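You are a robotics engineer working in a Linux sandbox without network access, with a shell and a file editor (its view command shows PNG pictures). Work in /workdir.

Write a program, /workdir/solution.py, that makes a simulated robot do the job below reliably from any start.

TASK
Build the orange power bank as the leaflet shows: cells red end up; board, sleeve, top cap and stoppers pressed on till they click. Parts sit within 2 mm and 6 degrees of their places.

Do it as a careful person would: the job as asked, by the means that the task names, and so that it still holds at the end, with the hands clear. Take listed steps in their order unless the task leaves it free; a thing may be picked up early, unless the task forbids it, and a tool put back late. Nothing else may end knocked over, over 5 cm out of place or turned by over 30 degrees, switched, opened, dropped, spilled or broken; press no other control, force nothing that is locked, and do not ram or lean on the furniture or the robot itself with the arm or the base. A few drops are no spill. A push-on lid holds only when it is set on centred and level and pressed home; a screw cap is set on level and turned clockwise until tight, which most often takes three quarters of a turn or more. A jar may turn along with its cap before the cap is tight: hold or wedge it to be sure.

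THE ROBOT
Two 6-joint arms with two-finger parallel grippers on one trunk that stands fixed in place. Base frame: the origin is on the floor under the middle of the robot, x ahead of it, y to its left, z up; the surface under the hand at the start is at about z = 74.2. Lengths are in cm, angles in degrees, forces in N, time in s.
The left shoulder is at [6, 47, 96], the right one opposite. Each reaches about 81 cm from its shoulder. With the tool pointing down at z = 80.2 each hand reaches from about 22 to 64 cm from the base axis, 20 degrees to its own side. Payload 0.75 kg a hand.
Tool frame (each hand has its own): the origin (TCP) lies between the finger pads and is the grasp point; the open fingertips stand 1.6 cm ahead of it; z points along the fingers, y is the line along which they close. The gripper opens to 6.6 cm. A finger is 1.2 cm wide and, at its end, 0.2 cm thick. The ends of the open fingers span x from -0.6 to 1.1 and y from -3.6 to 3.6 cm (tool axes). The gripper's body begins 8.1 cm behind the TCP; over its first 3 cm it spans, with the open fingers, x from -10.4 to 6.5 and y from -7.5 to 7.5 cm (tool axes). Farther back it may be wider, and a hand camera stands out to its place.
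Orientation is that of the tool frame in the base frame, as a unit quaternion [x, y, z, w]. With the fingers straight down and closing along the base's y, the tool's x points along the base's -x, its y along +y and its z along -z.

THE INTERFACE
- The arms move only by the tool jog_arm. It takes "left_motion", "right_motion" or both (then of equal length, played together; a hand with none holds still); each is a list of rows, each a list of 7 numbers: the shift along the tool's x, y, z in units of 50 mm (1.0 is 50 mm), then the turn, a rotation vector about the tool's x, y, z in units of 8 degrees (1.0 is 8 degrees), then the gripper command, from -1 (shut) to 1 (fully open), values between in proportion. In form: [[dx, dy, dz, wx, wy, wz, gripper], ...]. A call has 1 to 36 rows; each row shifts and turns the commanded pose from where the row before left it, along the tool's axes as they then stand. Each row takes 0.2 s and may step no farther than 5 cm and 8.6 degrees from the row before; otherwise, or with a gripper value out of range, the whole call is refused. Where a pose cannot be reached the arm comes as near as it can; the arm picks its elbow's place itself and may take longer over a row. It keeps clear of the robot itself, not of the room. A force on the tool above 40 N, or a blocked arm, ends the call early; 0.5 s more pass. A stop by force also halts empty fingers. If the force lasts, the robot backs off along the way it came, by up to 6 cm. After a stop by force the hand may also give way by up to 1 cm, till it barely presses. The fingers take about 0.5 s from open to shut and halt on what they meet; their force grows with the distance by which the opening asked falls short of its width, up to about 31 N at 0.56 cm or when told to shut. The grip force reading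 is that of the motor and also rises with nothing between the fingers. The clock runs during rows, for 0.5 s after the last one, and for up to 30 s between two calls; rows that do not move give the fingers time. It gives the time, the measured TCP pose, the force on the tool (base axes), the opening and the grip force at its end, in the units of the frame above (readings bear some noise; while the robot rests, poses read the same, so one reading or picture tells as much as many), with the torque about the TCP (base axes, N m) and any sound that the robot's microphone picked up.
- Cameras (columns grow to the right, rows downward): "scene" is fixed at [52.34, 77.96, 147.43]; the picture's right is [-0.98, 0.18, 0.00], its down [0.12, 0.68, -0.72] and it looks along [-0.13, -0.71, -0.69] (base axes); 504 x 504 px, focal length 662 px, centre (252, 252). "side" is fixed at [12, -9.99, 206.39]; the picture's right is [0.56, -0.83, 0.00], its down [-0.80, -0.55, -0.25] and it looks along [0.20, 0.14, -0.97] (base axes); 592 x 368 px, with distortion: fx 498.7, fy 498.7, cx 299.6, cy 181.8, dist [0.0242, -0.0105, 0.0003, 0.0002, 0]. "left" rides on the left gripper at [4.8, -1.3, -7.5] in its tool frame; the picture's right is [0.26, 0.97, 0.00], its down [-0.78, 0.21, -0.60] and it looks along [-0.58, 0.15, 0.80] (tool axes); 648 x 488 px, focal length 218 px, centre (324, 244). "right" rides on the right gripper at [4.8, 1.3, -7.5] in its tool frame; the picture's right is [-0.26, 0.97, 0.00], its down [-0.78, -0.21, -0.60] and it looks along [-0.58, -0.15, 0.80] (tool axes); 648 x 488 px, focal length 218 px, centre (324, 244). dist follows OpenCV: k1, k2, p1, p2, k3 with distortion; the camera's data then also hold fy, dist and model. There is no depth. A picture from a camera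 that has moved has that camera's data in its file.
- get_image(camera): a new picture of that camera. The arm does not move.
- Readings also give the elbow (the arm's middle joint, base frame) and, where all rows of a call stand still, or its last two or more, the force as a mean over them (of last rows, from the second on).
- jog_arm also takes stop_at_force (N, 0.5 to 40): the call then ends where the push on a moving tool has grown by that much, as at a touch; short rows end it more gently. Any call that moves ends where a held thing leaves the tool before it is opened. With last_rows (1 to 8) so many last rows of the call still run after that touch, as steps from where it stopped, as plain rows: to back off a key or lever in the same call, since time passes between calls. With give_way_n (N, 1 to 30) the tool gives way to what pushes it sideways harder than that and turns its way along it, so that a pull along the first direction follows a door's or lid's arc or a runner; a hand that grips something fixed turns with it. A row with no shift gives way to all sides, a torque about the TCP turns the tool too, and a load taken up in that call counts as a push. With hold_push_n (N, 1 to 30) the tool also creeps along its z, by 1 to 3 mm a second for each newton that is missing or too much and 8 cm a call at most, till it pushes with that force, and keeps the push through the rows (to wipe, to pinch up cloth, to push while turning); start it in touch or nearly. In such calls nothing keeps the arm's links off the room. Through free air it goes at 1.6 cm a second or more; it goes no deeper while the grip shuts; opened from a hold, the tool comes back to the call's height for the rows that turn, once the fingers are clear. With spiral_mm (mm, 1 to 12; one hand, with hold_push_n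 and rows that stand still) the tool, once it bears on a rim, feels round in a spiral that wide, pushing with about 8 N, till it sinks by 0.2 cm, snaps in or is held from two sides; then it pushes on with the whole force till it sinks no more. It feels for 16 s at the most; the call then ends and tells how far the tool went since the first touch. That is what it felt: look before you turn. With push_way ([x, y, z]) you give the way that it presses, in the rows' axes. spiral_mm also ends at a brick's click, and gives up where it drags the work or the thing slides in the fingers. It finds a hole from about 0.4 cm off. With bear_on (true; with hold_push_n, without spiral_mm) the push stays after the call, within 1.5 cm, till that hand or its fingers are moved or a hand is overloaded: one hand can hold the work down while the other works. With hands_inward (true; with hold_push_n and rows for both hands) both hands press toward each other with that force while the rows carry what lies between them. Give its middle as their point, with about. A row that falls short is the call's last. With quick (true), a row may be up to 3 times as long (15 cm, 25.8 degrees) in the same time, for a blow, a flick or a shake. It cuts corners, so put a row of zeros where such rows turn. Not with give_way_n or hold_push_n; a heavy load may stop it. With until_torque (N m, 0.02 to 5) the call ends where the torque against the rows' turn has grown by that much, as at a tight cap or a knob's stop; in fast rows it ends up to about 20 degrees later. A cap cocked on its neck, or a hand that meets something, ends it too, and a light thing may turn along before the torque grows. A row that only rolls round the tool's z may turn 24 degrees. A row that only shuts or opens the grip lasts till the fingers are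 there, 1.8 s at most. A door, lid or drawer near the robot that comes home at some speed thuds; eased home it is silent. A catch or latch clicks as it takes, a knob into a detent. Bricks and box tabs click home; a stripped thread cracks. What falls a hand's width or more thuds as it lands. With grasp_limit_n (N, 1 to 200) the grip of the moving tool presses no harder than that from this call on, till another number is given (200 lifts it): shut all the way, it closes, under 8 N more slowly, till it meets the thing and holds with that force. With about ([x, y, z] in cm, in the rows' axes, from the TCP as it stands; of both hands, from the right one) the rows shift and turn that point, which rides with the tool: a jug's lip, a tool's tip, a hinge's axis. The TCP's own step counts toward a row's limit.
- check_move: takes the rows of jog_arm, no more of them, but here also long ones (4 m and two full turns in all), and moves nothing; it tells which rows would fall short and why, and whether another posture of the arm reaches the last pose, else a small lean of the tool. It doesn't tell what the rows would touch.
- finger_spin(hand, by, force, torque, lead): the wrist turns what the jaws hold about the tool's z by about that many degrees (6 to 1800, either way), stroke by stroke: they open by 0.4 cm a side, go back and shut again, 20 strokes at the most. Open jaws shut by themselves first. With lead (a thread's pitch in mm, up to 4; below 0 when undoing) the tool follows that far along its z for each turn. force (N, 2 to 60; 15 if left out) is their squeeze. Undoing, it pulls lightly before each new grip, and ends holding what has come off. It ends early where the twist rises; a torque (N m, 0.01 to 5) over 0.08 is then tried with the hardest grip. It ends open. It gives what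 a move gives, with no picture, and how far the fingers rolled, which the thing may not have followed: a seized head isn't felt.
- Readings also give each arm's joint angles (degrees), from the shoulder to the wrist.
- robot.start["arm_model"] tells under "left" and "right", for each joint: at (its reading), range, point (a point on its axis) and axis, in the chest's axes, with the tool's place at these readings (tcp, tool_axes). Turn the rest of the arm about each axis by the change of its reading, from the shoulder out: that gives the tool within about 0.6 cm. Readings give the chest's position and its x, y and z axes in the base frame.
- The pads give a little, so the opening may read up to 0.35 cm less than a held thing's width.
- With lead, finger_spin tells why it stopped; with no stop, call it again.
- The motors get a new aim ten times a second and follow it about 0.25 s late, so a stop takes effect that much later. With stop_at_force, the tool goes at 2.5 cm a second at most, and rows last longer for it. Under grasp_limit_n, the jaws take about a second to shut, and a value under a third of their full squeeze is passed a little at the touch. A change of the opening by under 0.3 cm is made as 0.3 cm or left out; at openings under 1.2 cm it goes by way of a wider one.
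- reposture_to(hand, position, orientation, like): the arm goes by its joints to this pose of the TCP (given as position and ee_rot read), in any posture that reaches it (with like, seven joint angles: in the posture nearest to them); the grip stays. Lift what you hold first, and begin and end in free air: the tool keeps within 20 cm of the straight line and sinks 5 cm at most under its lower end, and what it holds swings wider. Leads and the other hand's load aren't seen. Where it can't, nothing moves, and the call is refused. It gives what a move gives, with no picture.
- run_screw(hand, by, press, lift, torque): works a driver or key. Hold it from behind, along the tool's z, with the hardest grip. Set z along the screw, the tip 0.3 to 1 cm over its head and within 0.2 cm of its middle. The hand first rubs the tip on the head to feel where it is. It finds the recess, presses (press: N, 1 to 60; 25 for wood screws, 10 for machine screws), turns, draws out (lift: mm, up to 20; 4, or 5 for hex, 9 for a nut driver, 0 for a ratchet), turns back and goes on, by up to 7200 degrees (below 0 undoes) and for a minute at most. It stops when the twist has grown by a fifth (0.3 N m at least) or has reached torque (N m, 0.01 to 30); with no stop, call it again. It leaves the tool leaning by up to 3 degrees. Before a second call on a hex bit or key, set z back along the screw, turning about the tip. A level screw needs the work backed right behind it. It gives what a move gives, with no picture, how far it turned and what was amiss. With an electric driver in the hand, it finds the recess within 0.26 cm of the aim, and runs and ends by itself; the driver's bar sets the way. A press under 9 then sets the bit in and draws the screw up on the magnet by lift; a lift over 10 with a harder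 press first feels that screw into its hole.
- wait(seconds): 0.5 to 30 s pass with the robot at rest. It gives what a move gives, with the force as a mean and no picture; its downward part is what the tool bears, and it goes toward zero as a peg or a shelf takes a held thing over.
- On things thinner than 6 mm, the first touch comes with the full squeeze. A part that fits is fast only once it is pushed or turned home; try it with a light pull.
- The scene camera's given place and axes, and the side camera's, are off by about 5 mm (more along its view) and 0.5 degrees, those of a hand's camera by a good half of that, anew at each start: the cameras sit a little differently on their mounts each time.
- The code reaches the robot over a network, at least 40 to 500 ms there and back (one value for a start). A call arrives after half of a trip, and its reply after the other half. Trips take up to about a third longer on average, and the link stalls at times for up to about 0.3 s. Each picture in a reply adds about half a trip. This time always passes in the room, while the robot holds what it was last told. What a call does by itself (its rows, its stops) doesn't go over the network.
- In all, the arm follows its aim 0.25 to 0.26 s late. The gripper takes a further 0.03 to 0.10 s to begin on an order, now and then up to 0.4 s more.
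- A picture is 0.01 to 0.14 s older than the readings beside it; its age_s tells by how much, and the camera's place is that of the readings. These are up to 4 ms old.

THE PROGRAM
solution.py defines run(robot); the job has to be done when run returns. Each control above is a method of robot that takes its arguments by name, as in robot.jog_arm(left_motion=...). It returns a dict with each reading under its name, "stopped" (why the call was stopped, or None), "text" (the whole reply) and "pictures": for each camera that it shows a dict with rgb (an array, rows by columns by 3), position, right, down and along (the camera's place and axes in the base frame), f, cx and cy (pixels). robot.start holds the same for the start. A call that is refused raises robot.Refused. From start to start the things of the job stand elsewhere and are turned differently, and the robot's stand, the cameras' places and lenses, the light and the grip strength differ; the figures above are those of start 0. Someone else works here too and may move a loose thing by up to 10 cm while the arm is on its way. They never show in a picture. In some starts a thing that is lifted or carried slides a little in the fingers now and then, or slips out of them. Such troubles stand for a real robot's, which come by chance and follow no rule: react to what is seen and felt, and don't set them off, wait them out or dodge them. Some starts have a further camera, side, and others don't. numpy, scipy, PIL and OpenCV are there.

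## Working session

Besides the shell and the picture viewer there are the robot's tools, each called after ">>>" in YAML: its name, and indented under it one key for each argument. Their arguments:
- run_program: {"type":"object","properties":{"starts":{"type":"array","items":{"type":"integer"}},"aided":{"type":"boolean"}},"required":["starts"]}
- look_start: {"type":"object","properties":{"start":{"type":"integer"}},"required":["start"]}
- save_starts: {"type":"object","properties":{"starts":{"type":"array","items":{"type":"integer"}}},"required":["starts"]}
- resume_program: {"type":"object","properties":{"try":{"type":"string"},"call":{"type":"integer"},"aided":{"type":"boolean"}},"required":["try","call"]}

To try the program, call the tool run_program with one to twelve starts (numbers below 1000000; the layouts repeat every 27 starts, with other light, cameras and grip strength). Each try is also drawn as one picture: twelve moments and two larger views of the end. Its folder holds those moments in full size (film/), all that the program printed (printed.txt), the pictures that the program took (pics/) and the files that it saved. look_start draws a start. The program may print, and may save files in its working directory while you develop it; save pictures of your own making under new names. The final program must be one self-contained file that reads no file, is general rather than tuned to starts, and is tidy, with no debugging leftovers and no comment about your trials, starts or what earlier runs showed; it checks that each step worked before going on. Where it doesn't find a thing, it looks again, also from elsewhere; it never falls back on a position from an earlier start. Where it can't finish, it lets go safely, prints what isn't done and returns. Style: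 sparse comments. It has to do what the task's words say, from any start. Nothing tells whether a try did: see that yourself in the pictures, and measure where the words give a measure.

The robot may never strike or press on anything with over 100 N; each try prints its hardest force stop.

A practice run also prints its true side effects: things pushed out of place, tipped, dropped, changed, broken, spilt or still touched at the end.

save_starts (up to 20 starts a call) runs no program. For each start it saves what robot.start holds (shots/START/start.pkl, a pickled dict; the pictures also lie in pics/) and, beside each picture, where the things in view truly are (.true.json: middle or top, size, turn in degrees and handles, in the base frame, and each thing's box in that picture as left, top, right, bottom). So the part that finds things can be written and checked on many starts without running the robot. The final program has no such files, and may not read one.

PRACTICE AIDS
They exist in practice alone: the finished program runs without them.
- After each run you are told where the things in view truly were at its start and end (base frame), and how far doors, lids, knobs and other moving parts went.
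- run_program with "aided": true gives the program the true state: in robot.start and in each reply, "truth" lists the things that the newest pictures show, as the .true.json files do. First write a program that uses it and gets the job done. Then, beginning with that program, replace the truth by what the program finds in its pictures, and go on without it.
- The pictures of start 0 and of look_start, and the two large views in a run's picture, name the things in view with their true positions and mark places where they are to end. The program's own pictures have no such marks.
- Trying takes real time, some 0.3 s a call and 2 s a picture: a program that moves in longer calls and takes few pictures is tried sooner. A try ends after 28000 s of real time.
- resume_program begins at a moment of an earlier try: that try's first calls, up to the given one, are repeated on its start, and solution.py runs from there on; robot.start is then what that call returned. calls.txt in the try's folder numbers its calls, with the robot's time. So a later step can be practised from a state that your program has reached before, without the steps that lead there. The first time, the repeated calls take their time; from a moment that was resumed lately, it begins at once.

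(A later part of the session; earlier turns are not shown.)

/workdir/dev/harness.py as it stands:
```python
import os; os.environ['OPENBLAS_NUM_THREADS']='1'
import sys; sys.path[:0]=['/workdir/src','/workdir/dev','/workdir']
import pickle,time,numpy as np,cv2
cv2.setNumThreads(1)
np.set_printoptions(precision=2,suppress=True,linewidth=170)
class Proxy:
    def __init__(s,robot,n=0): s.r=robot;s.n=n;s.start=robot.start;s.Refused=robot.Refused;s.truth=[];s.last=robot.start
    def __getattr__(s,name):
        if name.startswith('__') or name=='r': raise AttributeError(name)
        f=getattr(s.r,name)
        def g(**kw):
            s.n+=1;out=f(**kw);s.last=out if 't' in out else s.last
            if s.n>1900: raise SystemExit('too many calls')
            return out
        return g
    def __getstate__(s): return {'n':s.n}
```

>>> run_program:
  starts: [298,300,301,302,305,307,310,311,320,321,322,324]
  aided: true

```text
start 298: the program ran to its end; ended at 938 s after 544 calls; force stops 0; side effects: none; picture: runs/046_start298/film.png
truly, at the start (base frame, cm): cell carrier middle [39.0, 13.7, 75.4], turned 165.0 degrees; lithium cell middle [49.5, 37.7, 77.4], turned 157.0 degrees; lithium cell middle [50.2, 27.3, 77.4], turned 17.0 degrees; lithium cell middle [49.1, 5.8, 77.4], turned -83.0 degrees; lithium cell middle [41.7, 41.8, 77.4], turned -75.0 degrees; lithium cell middle [34.4, 39.4, 77.4], turned 136.0 degrees; lithium cell middle [36.7, 7.4, 77.4], turned -94.0 degrees; contact frame middle [43.5, -3.8, 74.8], turned 92.0 degrees; charger board middle [30.0, -5.9, 75.0], turned -165.0 degrees; case sleeve middle [53.8, 14.1, 76.8], turned -70.0 degrees; top cap middle [26.7, 6.1, 74.7], turned 161.0 degrees; dust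 stopper middle [37.7, 33.1, 74.8], turned 150.0 degrees; dust stopper middle [53.4, 5.8, 74.8], turned 57.0 degrees; upper cover middle [28.5, -14.0, 74.7], turned -90.0 degrees; back shell middle [45.5, -14.5, 75.1], turned -90.0 degrees; lower cover middle [28.5, -24.0, 74.7], turned -90.0 degrees
truly, at the end (base frame, cm): cell carrier middle [34.3, 24.3, 75.4], turned 174.0 degrees; lithium cell middle [32.0, 23.5, 77.9], turned 3.0 degrees; lithium cell middle [36.4, 23.0, 77.9], turned 29.0 degrees; lithium cell middle [32.2, 25.6, 77.9], turned 20.0 degrees; lithium cell middle [36.6, 25.2, 77.9], turned 73.0 degrees; lithium cell middle [34.4, 25.4, 77.9], turned -121.0 degrees; lithium cell middle [34.1, 23.2, 77.9], turned -95.0 degrees; contact frame middle [34.3, 24.3, 81.3], turned -6.0 degrees; charger board middle [34.3, 24.3, 82.5], turned 174.0 degrees; case sleeve middle [34.3, 24.3, 79.1], turned -6.0 degrees; top cap middle [34.3, 24.3, 83.4], turned 174.0 degrees; dust stopper middle [32.3, 24.5, 84.0], turned -6.0 degrees; dust stopper middle [36.3, 24.1, 84.0], turned -6.0 degrees; speaker box middle [28.5, -37.0, 75.2], turned -90.0 degrees; camera window middle [28.0, -31.0, 75.1], turned -90.0 degrees; lower cover middle [28.5, -24.0, 74.7], turned -90.0 degrees
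The power bank is built.
END calls 544 t 938.0 cpu 135

start 300: the program ran to its end; ended at 1680 s after 691 calls; force stops 0; side effects: none; picture: runs/046_start300/film.png
truly, at the start (base frame, cm): cell carrier middle [39.5, 17.4, 75.4], turned 106.0 degrees; lithium cell middle [50.5, 41.2, 77.4], turned 141.0 degrees; lithium cell middle [49.8, 18.3, 77.4], turned -106.0 degrees; lithium cell middle [56.9, 16.8, 77.4], turned 72.0 degrees; lithium cell middle [46.1, 38.1, 77.4], turned 162.0 degrees; lithium cell middle [27.2, 21.5, 77.4], turned -76.0 degrees; lithium cell middle [28.2, 14.5, 77.4], turned 9.0 degrees; contact frame middle [43.7, 6.6, 74.8], turned -14.0 degrees; charger board middle [32.6, 8.2, 75.5], turned -36.0 degrees; case sleeve middle [54.0, -2.3, 76.8], turned -60.0 degrees; top cap middle [39.8, 42.7, 74.7], turned -106.0 degrees; dust stopper middle [34.7, 1.9, 74.8], turned 169.0 degrees; dust stopper middle [24.4, 27.3, 74.8], turned 36.0 degrees; upper cover middle [28.5, -14.0, 74.7], turned -90.0 degrees; back shell middle [45.5, -14.5, 75.1], turned -90.0 degrees; flex cable middle [40.0, -24.0, 74.8], turned -90.0 degrees
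truly, at the end (base frame, cm): cell carrier middle [34.3, 23.8, 75.4], turned 165.0 degrees; lithium cell middle [32.4, 25.4, 77.9], turned 107.0 degrees; lithium cell middle [31.9, 23.3, 77.9], turned 88.0 degrees; lithium cell middle [36.7, 24.3, 77.9], turned -73.0 degrees; lithium cell middle [34.6, 24.9, 77.9], turned -116.0 degrees; lithium cell middle [34.0, 22.8, 77.9], turned -60.0 degrees; lithium cell middle [36.1, 22.2, 77.9], turned 50.0 degrees; contact frame middle [34.3, 23.8, 81.3], turned -15.0 degrees; charger board middle [34.3, 23.8, 82.5], turned -15.0 degrees; case sleeve middle [34.3, 23.8, 79.1], turned 165.0 degrees; top cap middle [34.3, 23.8, 83.4], turned -15.0 degrees; dust stopper middle [36.2, 23.3, 84.0], turned 165.0 degrees; dust stopper middle [32.3, 24.4, 84.0], turned -15.0 degrees; speaker box middle [28.5, -37.0, 75.2], turned -90.0 degrees; camera window middle [28.0, -31.0, 75.1], turned -90.0 degrees; lower cover middle [28.5, -24.0, 74.7], turned -90.0 degrees
The power bank is built.
END calls 691 t 1679.4 cpu 288

start 301: the program ran to its end; ended at 1184 s after 691 calls; force stops 0; side effects: none; picture: runs/046_start301/film.png
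truly, at the start (base frame, cm): cell carrier middle [53.9, -3.7, 75.4], turned -165.0 degrees; lithium cell middle [49.2, 37.9, 77.4], turned 5.0 degrees; lithium cell middle [46.7, 20.9, 77.4], turned 172.0 degrees; lithium cell middle [44.6, 13.6, 77.4], turned 169.0 degrees; lithium cell middle [42.4, 39.4, 77.4], turned -149.0 degrees; lithium cell middle [31.6, 23.0, 77.4], turned 95.0 degrees; lithium cell middle [27.6, 22.7, 77.4], turned -57.0 degrees; contact frame middle [34.9, -4.7, 74.8], turned -167.0 degrees; charger board middle [45.1, 6.9, 75.0], turned -131.0 degrees; case sleeve middle [57.8, 19.4, 76.8], turned -120.0 degrees; top cap middle [27.7, 31.7, 74.7], turned 133.0 degrees; dust stopper middle [43.3, 0.9, 74.8], turned 152.0 degrees; dust stopper middle [59.1, 7.5, 74.7], turned 89.0 degrees; upper cover middle [28.5, -14.0, 74.7], turned -90.0 degrees; lower cover middle [28.5, -24.0, 74.7], turned -90.0 degrees; back shell middle [45.5, -14.5, 75.1], turned -90.0 degrees
truly, at the end (base frame, cm): cell carrier middle [26.1, 6.2, 75.4], turned -81.0 degrees; lithium cell middle [24.7, 8.2, 77.9], turned -88.0 degrees; lithium cell middle [25.0, 6.0, 77.9], turned 104.0 degrees; lithium cell middle [25.3, 3.8, 77.9], turned 133.0 degrees; lithium cell middle [27.5, 4.2, 77.9], turned 54.0 degrees; lithium cell middle [27.1, 6.4, 77.9], turned 117.0 degrees; lithium cell middle [26.8, 8.5, 77.9], turned -138.0 degrees; contact frame middle [26.1, 6.2, 81.3], turned 99.0 degrees; charger board middle [26.1, 6.2, 82.5], turned -81.0 degrees; case sleeve middle [26.1, 6.2, 79.1], turned -81.0 degrees; top cap middle [26.1, 6.2, 83.4], turned 99.0 degrees; dust stopper middle [26.4, 4.2, 84.0], turned 99.0 degrees; dust stopper middle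 [25.8, 8.2, 84.0], turned -82.0 degrees; speaker box middle [28.5, -37.0, 75.2], turned -90.0 degrees; camera window middle [28.0, -31.0, 75.1], turned -90.0 degrees; lower cover middle [28.5, -24.0, 74.7], turned -90.0 degrees
The power bank is built.
END calls 691 t 1183.5 cpu 170

start 302: the program ran to its end; ended at 817 s after 455 calls; force stops 0; side effects: none; picture: runs/046_start302/film.png
truly, at the start (base frame, cm): cell carrier middle [55.5, -2.9, 75.4], turned 105.0 degrees; lithium cell middle [55.8, 34.2, 77.4], turned 18.0 degrees; lithium cell middle [52.1, 28.1, 77.4], turned -165.0 degrees; lithium cell middle [48.5, -7.2, 77.4], turned -54.0 degrees; lithium cell middle [35.1, 42.8, 77.4], turned -118.0 degrees; lithium cell middle [38.0, 29.0, 77.4], turned -162.0 degrees; lithium cell middle [42.3, 19.4, 77.4], turned 149.0 degrees; contact frame middle [27.3, 24.2, 74.8], turned -177.0 degrees; charger board middle [34.4, -2.6, 75.4], turned -51.0 degrees; case sleeve middle [56.4, 16.3, 76.8], turned -123.0 degrees; top cap middle [44.8, 11.9, 74.7], turned 116.0 degrees; dust stopper middle [34.9, 22.5, 74.8], turned -157.0 degrees; dust stopper middle [37.4, 4.9, 74.8], turned -148.0 degrees; upper cover middle [28.5, -14.0, 74.7], turned -90.0 degrees; back shell middle [45.5, -14.5, 75.1], turned -90.0 degrees; lower cover middle [28.5, -24.0, 74.7], turned -90.0 degrees
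truly, at the end (base frame, cm): cell carrier middle [25.6, 4.7, 75.4], turned -31.0 degrees; lithium cell middle [25.0, 3.8, 77.9], turned -96.0 degrees; lithium cell middle [26.2, 5.7, 77.9], turned 154.0 degrees; lithium cell middle [26.9, 2.6, 77.9], turned -165.0 degrees; lithium cell middle [23.2, 4.9, 77.9], turned 168.0 degrees; contact frame middle [25.6, 4.7, 81.3], turned 149.0 degrees; charger board middle [25.6, 4.7, 82.5], turned -31.0 degrees; case sleeve middle [25.6, 4.7, 79.1], turned 149.0 degrees; top cap middle [25.6, 4.7, 83.4], turned 149.0 degrees; dust stopper middle [23.9, 5.8, 84.0], turned 149.0 degrees; dust stopper middle [27.3, 3.7, 84.0], turned -31.0 degrees; speaker box middle [28.5, -37.0, 75.2], turned -90.0 degrees; camera window middle [28.0, -31.0, 75.1], turned -90.0 degrees; lower cover middle [28.5, -24.0, 74.7], turned -90.0 degrees; flex cable middle [40.0, -24.0, 74.8], turned -90.0 degrees; upper cover middle [28.5, -14.0, 74.7], turned -90.0 degrees
The power bank is built.
END calls 455 t 817.0 cpu 98

start 305: the program ran to its end; ended at 836 s after 490 calls; force stops 0; side effects: none; picture: runs/046_start305/film.png
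truly, at the start (base frame, cm): cell carrier middle [50.4, 9.6, 75.4], turned -52.0 degrees; lithium cell middle [58.8, 39.6, 77.4], turned -142.0 degrees; lithium cell middle [60.2, 33.9, 77.4], turned 102.0 degrees; lithium cell middle [58.5, 22.7, 77.4], turned -37.0 degrees; lithium cell middle [50.6, 40.2, 77.4], turned -23.0 degrees; lithium cell middle [43.0, 32.2, 77.4], turned 161.0 degrees; lithium cell middle [38.7, 16.2, 77.4], turned 135.0 degrees; contact frame middle [39.6, 8.7, 74.8], turned -117.0 degrees; charger board middle [36.3, 0.1, 75.7], turned -99.0 degrees; case sleeve middle [52.7, -2.3, 76.8], turned -55.0 degrees; top cap middle [35.7, 37.3, 74.7], turned 149.0 degrees; dust stopper middle [29.2, 24.6, 74.8], turned 90.0 degrees; dust stopper middle [58.1, 6.2, 74.8], turned -167.0 degrees; upper cover middle [33.5, -14.0, 74.7], turned -90.0 degrees; lower cover middle [33.5, -24.0, 74.7], turned -90.0 degrees; back shell middle [50.5, -14.5, 75.1], turned -90.0 degrees
truly, at the end (base frame, cm): cell carrier middle [36.9, 26.4, 75.4], turned 47.0 degrees; lithium cell middle [34.6, 25.5, 77.9], turned 162.0 degrees; lithium cell middle [36.2, 27.1, 77.9], turned 147.0 degrees; lithium cell middle [37.7, 28.8, 77.9], turned -103.0 degrees; lithium cell middle [36.3, 24.1, 77.9], turned -124.0 degrees; lithium cell middle [39.2, 27.3, 77.9], turned -124.0 degrees; lithium cell middle [37.7, 25.7, 77.9], turned 149.0 degrees; contact frame middle [37.0, 26.4, 81.3], turned 47.0 degrees; charger board middle [37.0, 26.4, 82.5], turned -133.0 degrees; case sleeve middle [36.9, 26.4, 79.1], turned -133.0 degrees; top cap middle [36.9, 26.4, 83.4], turned -133.0 degrees; dust stopper middle [38.3, 27.9, 84.0], turned 48.0 degrees;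 dust stopper middle [35.6, 25.0, 84.0], turned 47.0 degrees; board cleaner cap middle [20.0, 71.3, 111.6], turned 0.0 degrees; speaker box middle [33.5, -37.0, 75.2], turned -90.0 degrees; camera window middle [33.0, -31.0, 75.1], turned -90.0 degrees
The power bank is built.
END calls 490 t 836.1 cpu 101

start 307: the program ran to its end; ended at 762 s after 508 calls; force stops 0; side effects: none; picture: runs/046_start307/film.png
truly, at the start (base frame, cm): cell carrier middle [57.5, 22.6, 75.4], turned -103.0 degrees; lithium cell middle [55.7, 38.5, 77.4], turned 106.0 degrees; lithium cell middle [50.0, 24.3, 77.4], turned 100.0 degrees; lithium cell middle [52.4, 7.4, 77.4], turned 28.0 degrees; lithium cell middle [36.6, 27.4, 77.4], turned 137.0 degrees; lithium cell middle [33.8, 34.8, 77.4], turned -128.0 degrees; lithium cell middle [33.8, 11.6, 77.4], turned 8.0 degrees; contact frame middle [45.1, 3.8, 74.8], turned 167.0 degrees; charger board middle [40.1, 12.7, 75.0], turned -1.0 degrees; case sleeve middle [27.5, -4.8, 76.8], turned 166.0 degrees; top cap middle [27.4, 20.7, 74.7], turned 68.0 degrees; dust stopper middle [50.3, 40.0, 74.8], turned 61.0 degrees; dust stopper middle [46.7, 12.7, 74.8], turned -36.0 degrees; upper cover middle [28.5, -14.0, 74.7], turned -90.0 degrees; lower cover middle [28.5, -24.0, 74.7], turned -90.0 degrees; back shell middle [45.5, -14.5, 75.1], turned -90.0 degrees
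truly, at the end (base frame, cm): cell carrier middle [54.6, 28.3, 75.4], turned 1.0 degrees; lithium cell middle [54.6, 27.1, 77.9], turned 114.0 degrees; lithium cell middle [52.4, 29.3, 77.9], turned 30.0 degrees; lithium cell middle [52.4, 27.1, 77.9], turned 169.0 degrees; lithium cell middle [54.6, 29.4, 77.9], turned -10.0 degrees; lithium cell middle [56.8, 27.2, 77.9], turned 67.0 degrees; contact frame middle [54.6, 28.2, 81.3], turned -179.0 degrees; charger board middle [54.6, 28.2, 82.5], turned 1.0 degrees; case sleeve middle [54.6, 28.3, 79.1], turned 1.0 degrees; top cap middle [54.6, 28.3, 83.4], turned 1.0 degrees; dust stopper middle [52.6, 28.2, 84.0], turned 4.0 degrees; dust stopper middle [56.6, 28.3, 84.0], turned 1.0 degrees; speaker box middle [28.5, -37.0, 75.2], turned -90.0 degrees; camera window middle [28.0, -31.0, 75.1], turned -90.0 degrees; board cleaner bottle middle [15.0, 71.3, 103.4], turned 0.0 degrees; lower cover middle [28.5, -24.0, 74.7], turned -90.0 degrees
The power bank is built.
END calls 508 t 761.7 cpu 86

start 310: the program ran to its end; ended at 968 s after 494 calls; force stops 0; side effects: none; picture: runs/046_start310/film.png
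truly, at the start (base frame, cm): cell carrier middle [50.1, 12.2, 75.4], turned 14.0 degrees; lithium cell middle [47.0, 34.5, 77.4], turned -90.0 degrees; lithium cell middle [57.0, 28.9, 77.4], turned 108.0 degrees; lithium cell middle [43.3, 18.7, 77.4], turned -133.0 degrees; lithium cell middle [38.0, 37.0, 77.4], turned 179.0 degrees; lithium cell middle [35.8, 32.8, 77.4], turned 71.0 degrees; lithium cell middle [37.7, 21.6, 77.4], turned 87.0 degrees; contact frame middle [42.0, -0.1, 74.8], turned -103.0 degrees; charger board middle [30.6, -2.7, 75.4], turned -50.0 degrees; case sleeve middle [58.1, -2.3, 76.8], turned 61.0 degrees; top cap middle [29.0, 32.3, 74.7], turned -103.0 degrees; dust stopper middle [48.1, 2.1, 74.8], turned 65.0 degrees; dust stopper middle [43.1, 6.8, 74.8], turned -63.0 degrees; upper cover middle [28.5, -14.0, 74.7], turned -90.0 degrees; back shell middle [45.5, -14.5, 75.1], turned -90.0 degrees; flex cable middle [40.0, -24.0, 74.8], turned -90.0 degrees
truly, at the end (base frame, cm): cell carrier middle [38.0, 14.4, 75.4], turned 90.0 degrees; lithium cell middle [36.9, 12.2, 77.9], turned -164.0 degrees; lithium cell middle [39.1, 16.6, 77.9], turned -22.0 degrees; lithium cell middle [36.9, 14.3, 77.9], turned -140.0 degrees; lithium cell middle [39.1, 14.4, 77.9], turned 147.0 degrees; lithium cell middle [39.1, 12.2, 77.9], turned 57.0 degrees; lithium cell middle [36.9, 16.6, 77.9], turned -145.0 degrees; contact frame middle [38.0, 14.3, 81.3], turned -90.0 degrees; charger board middle [38.0, 14.3, 82.5], turned -91.0 degrees; case sleeve middle [38.0, 14.4, 79.1], turned -90.0 degrees; top cap middle [38.0, 14.4, 83.4], turned -90.0 degrees; dust stopper middle [38.0, 12.4, 84.0], turned 89.0 degrees; dust stopper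 middle [38.0, 16.4, 84.0], turned 90.0 degrees; speaker box middle [28.5, -37.0, 75.2], turned -90.0 degrees; camera window middle [28.0, -31.0, 75.1], turned -90.0 degrees; lower cover middle [28.5, -24.0, 74.7], turned -90.0 degrees
The power bank is built.
END calls 494 t 967.6 cpu 95

start 311: the program ran to its end; ended at 710 s after 457 calls; force stops 0; side effects: none; picture: runs/046_start311/film.png
truly, at the start (base frame, cm): cell carrier middle [42.8, 19.0, 75.4], turned -141.0 degrees; lithium cell middle [53.8, 30.0, 77.4], turned 82.0 degrees; lithium cell middle [54.1, 35.4, 77.4], turned 140.0 degrees; lithium cell middle [56.7, 12.2, 77.4], turned 180.0 degrees; lithium cell middle [31.9, 32.3, 77.4], turned 50.0 degrees; lithium cell middle [31.2, 37.4, 77.4], turned 164.0 degrees; lithium cell middle [36.1, 27.9, 77.4], turned -104.0 degrees; contact frame middle [53.5, 19.2, 74.8], turned 39.0 degrees; charger board middle [31.3, 16.0, 75.7], turned 41.0 degrees; case sleeve middle [44.1, 7.7, 76.8], turned -84.0 degrees; top cap middle [53.5, 45.5, 74.7], turned 95.0 degrees; dust stopper middle [26.1, 33.3, 74.8], turned 60.0 degrees; dust stopper middle [28.8, 5.8, 74.8], turned -98.0 degrees; upper cover middle [28.5, -9.0, 74.7], turned -90.0 degrees; back shell middle [45.5, -9.5, 75.1], turned -90.0 degrees; flex cable middle [40.0, -19.0, 74.8], turned -90.0 degrees
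truly, at the end (base frame, cm): cell carrier middle [43.4, 18.6, 75.4], turned -141.0 degrees; lithium cell middle [41.0, 18.1, 77.9], turned -17.0 degrees; lithium cell middle [44.4, 20.8, 77.9], turned -175.0 degrees; lithium cell middle [42.4, 16.4, 77.9], turned -64.0 degrees; lithium cell middle [44.1, 17.8, 77.9], turned 44.0 degrees; lithium cell middle [45.8, 19.1, 77.9], turned -134.0 degrees; lithium cell middle [42.7, 19.4, 77.9], turned -106.0 degrees; contact frame middle [43.4, 18.6, 81.3], turned 39.0 degrees; charger board middle [43.4, 18.6, 82.5], turned 40.0 degrees; case sleeve middle [43.4, 18.6, 79.1], turned -141.0 degrees; top cap middle [43.4, 18.6, 83.4], turned -141.0 degrees; dust stopper middle [44.9, 19.9, 84.0], turned 40.0 degrees; dust stopper middle [41.8, 17.3, 84.0], turned -141.0 degrees; speaker box middle [28.5, -32.0, 75.2], turned -90.0 degrees; camera window middle [28.0, -26.0, 75.1], turned -90.0 degrees; lower cover middle [28.5, -19.0, 74.7], turned -90.0 degrees
The power bank is built.
END calls 457 t 709.6 cpu 97

start 320: the program ran to its end; ended at 875 s after 589 calls; force stops 0; side effects: none; picture: runs/046_start320/film.png
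truly, at the start (base frame, cm): cell carrier middle [42.5, 17.5, 75.4], turned -79.0 degrees; lithium cell middle [37.8, 34.5, 77.4], turned 26.0 degrees; lithium cell middle [51.9, 24.1, 77.4], turned 83.0 degrees; lithium cell middle [57.5, 20.4, 77.4], turned 146.0 degrees; lithium cell middle [39.9, 41.6, 77.4], turned 45.0 degrees; lithium cell middle [37.8, 27.6, 77.4], turned 167.0 degrees; lithium cell middle [48.9, -6.5, 77.4], turned 9.0 degrees; contact frame middle [38.0, 4.9, 74.8], turned 0.0 degrees; charger board middle [54.7, -0.8, 75.0], turned 174.0 degrees; case sleeve middle [55.4, 8.1, 76.8], turned -65.0 degrees; top cap middle [25.7, 28.7, 74.7], turned -80.0 degrees; dust stopper middle [25.6, 1.7, 74.8], turned 176.0 degrees; dust stopper middle [28.2, 12.2, 74.8], turned 171.0 degrees; upper cover middle [28.5, -14.0, 74.7], turned -90.0 degrees; back shell middle [45.5, -14.5, 75.1], turned -90.0 degrees; flex cable middle [40.0, -24.0, 74.8], turned -90.0 degrees
truly, at the end (base frame, cm): cell carrier middle [33.8, 22.4, 75.4], turned -90.0 degrees; lithium cell middle [32.7, 24.6, 77.9], turned 144.0 degrees; lithium cell middle [32.8, 20.2, 77.9], turned 13.0 degrees; lithium cell middle [35.0, 20.2, 77.9], turned -102.0 degrees; lithium cell middle [35.0, 22.4, 77.9], turned 73.0 degrees; lithium cell middle [32.7, 22.4, 77.9], turned 150.0 degrees; lithium cell middle [34.9, 24.6, 77.9], turned -68.0 degrees; contact frame middle [33.8, 22.4, 81.3], turned -90.0 degrees; charger board middle [33.8, 22.4, 82.5], turned -89.0 degrees; case sleeve middle [33.8, 22.4, 79.1], turned -90.0 degrees; top cap middle [33.8, 22.4, 83.4], turned -90.0 degrees; dust stopper middle [33.8, 20.4, 84.0], turned 90.0 degrees; dust stopper middle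 [33.8, 24.4, 84.0], turned 91.0 degrees; speaker box middle [28.5, -37.0, 75.2], turned -90.0 degrees; camera window middle [28.0, -31.0, 75.1], turned -90.0 degrees; lower cover middle [28.5, -24.0, 74.7], turned -90.0 degrees
The power bank is built.
END calls 589 t 874.6 cpu 82

start 321: the program ran to its end; ended at 737 s after 489 calls; force stops 0; side effects: none; picture: runs/046_start321/film.png
truly, at the start (base frame, cm): cell carrier middle [50.4, 22.9, 75.4], turned -152.0 degrees; lithium cell middle [50.2, 40.5, 77.4], turned 97.0 degrees; lithium cell middle [56.4, 13.2, 77.4], turned 87.0 degrees; lithium cell middle [56.0, 30.3, 77.4], turned 90.0 degrees; lithium cell middle [37.5, 40.5, 77.4], turned -69.0 degrees; lithium cell middle [39.8, 21.1, 77.4], turned 79.0 degrees; lithium cell middle [26.4, 17.0, 77.4], turned -59.0 degrees; contact frame middle [46.6, 13.6, 74.8], turned -4.0 degrees; charger board middle [35.7, 14.9, 75.0], turned 119.0 degrees; case sleeve middle [50.4, 3.0, 76.8], turned 132.0 degrees; top cap middle [29.3, 42.0, 74.7], turned 15.0 degrees; dust stopper middle [32.8, 1.4, 74.8], turned 121.0 degrees; dust stopper middle [27.9, 21.2, 74.8], turned -38.0 degrees; upper cover middle [28.5, -9.0, 74.7], turned -90.0 degrees; back shell middle [45.5, -9.5, 75.1], turned -90.0 degrees; flex cable middle [40.0, -19.0, 74.8], turned -90.0 degrees
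truly, at the end (base frame, cm): cell carrier middle [33.9, 28.8, 75.4], turned 0.0 degrees; lithium cell middle [31.7, 27.7, 77.9], turned -73.0 degrees; lithium cell middle [31.7, 29.9, 77.9], turned 165.0 degrees; lithium cell middle [36.1, 29.9, 77.9], turned -30.0 degrees; lithium cell middle [33.9, 27.7, 77.9], turned -89.0 degrees; lithium cell middle [33.9, 29.9, 77.9], turned -164.0 degrees; lithium cell middle [36.1, 27.7, 77.9], turned -4.0 degrees; contact frame middle [33.9, 28.8, 81.3], turned 0.0 degrees; charger board middle [33.9, 28.8, 82.5], turned 0.0 degrees; case sleeve middle [33.9, 28.8, 79.1], turned 0.0 degrees; top cap middle [33.9, 28.8, 83.4], turned 0.0 degrees; dust stopper middle [35.9, 28.8, 84.0], turned 180.0 degrees; dust stopper middle [31.9, 28.8, 84.0], turned 180.0 degrees; speaker box middle [28.5, -32.0, 75.2], turned -90.0 degrees; camera window middle [28.0, -26.0, 75.1], turned -90.0 degrees; lower cover middle [28.5, -19.0, 74.7], turned -90.0 degrees
The power bank is built.
END calls 489 t 737.4 cpu 92

start 322: the program ran to its end; ended at 1526 s after 679 calls; force stops 0; side effects: none; picture: runs/046_start322/film.png
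truly, at the start (base frame, cm): cell carrier middle [43.6, 10.2, 75.4], turned -98.0 degrees; lithium cell middle [55.8, 40.7, 77.4], turned -27.0 degrees; lithium cell middle [47.0, 29.5, 77.4], turned -50.0 degrees; lithium cell middle [44.4, 20.4, 77.4], turned -123.0 degrees; lithium cell middle [28.6, 42.1, 77.4], turned 169.0 degrees; lithium cell middle [41.0, 29.5, 77.4], turned 70.0 degrees; lithium cell middle [37.3, 14.1, 77.4], turned 175.0 degrees; contact frame middle [55.4, 31.7, 74.8], turned 96.0 degrees; charger board middle [42.0, -5.0, 75.0], turned 153.0 degrees; case sleeve middle [55.3, 15.3, 76.8], turned -99.0 degrees; top cap middle [33.8, 28.6, 74.7], turned -109.0 degrees; dust stopper middle [25.5, 35.1, 74.8], turned 53.0 degrees; dust stopper middle [28.5, 1.9, 74.8], turned 141.0 degrees; upper cover middle [28.5, -14.0, 74.7], turned -90.0 degrees; back shell middle [45.5, -14.5, 75.1], turned -90.0 degrees; flex cable middle [40.0, -24.0, 74.8], turned -90.0 degrees
truly, at the end (base frame, cm): cell carrier middle [26.1, 5.8, 75.4], turned -42.0 degrees; lithium cell middle [25.3, 8.0, 77.9], turned 164.0 degrees; lithium cell middle [26.9, 6.6, 77.9], turned 16.0 degrees; lithium cell middle [25.4, 4.9, 77.9], turned -178.0 degrees; lithium cell middle [28.5, 5.1, 77.9], turned -104.0 degrees; lithium cell middle [23.8, 6.5, 77.9], turned 60.0 degrees; lithium cell middle [27.0, 3.5, 77.9], turned -176.0 degrees; contact frame middle [26.1, 5.8, 81.3], turned 137.0 degrees; case sleeve middle [26.1, 5.8, 79.1], turned -43.0 degrees; top cap middle [26.1, 5.8, 83.4], turned -43.0 degrees; dust stopper middle [27.6, 4.4, 84.0], turned -42.0 degrees; dust stopper middle [24.7, 7.1, 84.0], turned -43.0 degrees; speaker box middle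 [28.5, -37.0, 75.2], turned -90.0 degrees; camera window middle [28.0, -31.0, 75.1], turned -90.0 degrees; lower cover middle [28.5, -24.0, 74.7], turned -90.0 degrees; board cleaner bottle middle [15.0, 71.3, 103.4], turned 0.0 degrees
The power bank is built.
END calls 679 t 1526.3 cpu 372

start 324: the program ran to its end; ended at 848 s after 527 calls; force stops 0; side effects: none; picture: runs/046_start324/film.png
truly, at the start (base frame, cm): cell carrier middle [31.9, -4.6, 75.4], turned 33.0 degrees; lithium cell middle [55.4, 36.9, 77.4], turned 174.0 degrees; lithium cell middle [55.4, 26.2, 77.4], turned 161.0 degrees; lithium cell middle [55.2, 20.1, 77.4], turned 93.0 degrees; lithium cell middle [46.3, 39.5, 77.4], turned 140.0 degrees; lithium cell middle [30.8, 27.9, 77.4], turned 52.0 degrees; lithium cell middle [42.0, 20.9, 77.4], turned -39.0 degrees; contact frame middle [50.4, -1.7, 74.8], turned -148.0 degrees; charger board middle [28.3, 10.7, 75.5], turned -25.0 degrees; case sleeve middle [54.3, 9.3, 76.8], turned 95.0 degrees; top cap middle [42.5, 9.8, 74.7], turned 162.0 degrees; dust stopper middle [41.7, -3.8, 74.8], turned 25.0 degrees; dust stopper middle [56.0, 16.1, 74.8], turned -92.0 degrees; upper cover middle [28.5, -14.0, 74.7], turned -90.0 degrees; back shell middle [45.5, -14.5, 75.1], turned -90.0 degrees; lower cover middle [28.5, -24.0, 74.7], turned -90.0 degrees
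truly, at the end (base frame, cm): cell carrier middle [25.9, 5.4, 75.4], turned 151.0 degrees; lithium cell middle [26.5, 6.4, 77.9], turned -43.0 degrees; lithium cell middle [23.5, 5.5, 77.9], turned 29.0 degrees; lithium cell middle [28.4, 5.3, 77.9], turned -42.0 degrees; lithium cell middle [24.6, 7.4, 77.9], turned 26.0 degrees; lithium cell middle [27.3, 3.4, 77.9], turned 52.0 degrees; lithium cell middle [25.4, 4.4, 77.9], turned -100.0 degrees; contact frame middle [26.0, 5.4, 81.3], turned -29.0 degrees; charger board middle [26.0, 5.4, 82.5], turned 151.0 degrees; case sleeve middle [25.9, 5.4, 79.1], turned 151.0 degrees; top cap middle [25.9, 5.4, 83.4], turned 151.0 degrees; dust stopper middle [24.2, 6.4, 84.0], turned -32.0 degrees; dust stopper middle [27.7, 4.4, 84.0], turned -29.0 degrees; speaker box middle [28.5, -37.0, 75.2], turned -90.0 degrees; camera window middle [28.0, -31.0, 75.1], turned -90.0 degrees; board cleaner cap middle [15.0, 71.3, 111.6], turned 0.0 degrees
The power bank is built.
END calls 527 t 848.3 cpu 113
```

```bash
cd /workdir && python build.py && python dev/lint.py; wc -l solution.py; cmp solution.py /tmp/final_046.py && echo same; grep -n "truth\|open(\|imwrite\|pickle\|DEBUG\|dbg" solution.py | head
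```

```text
2456 lines
long []
2456 solution.py
same
```

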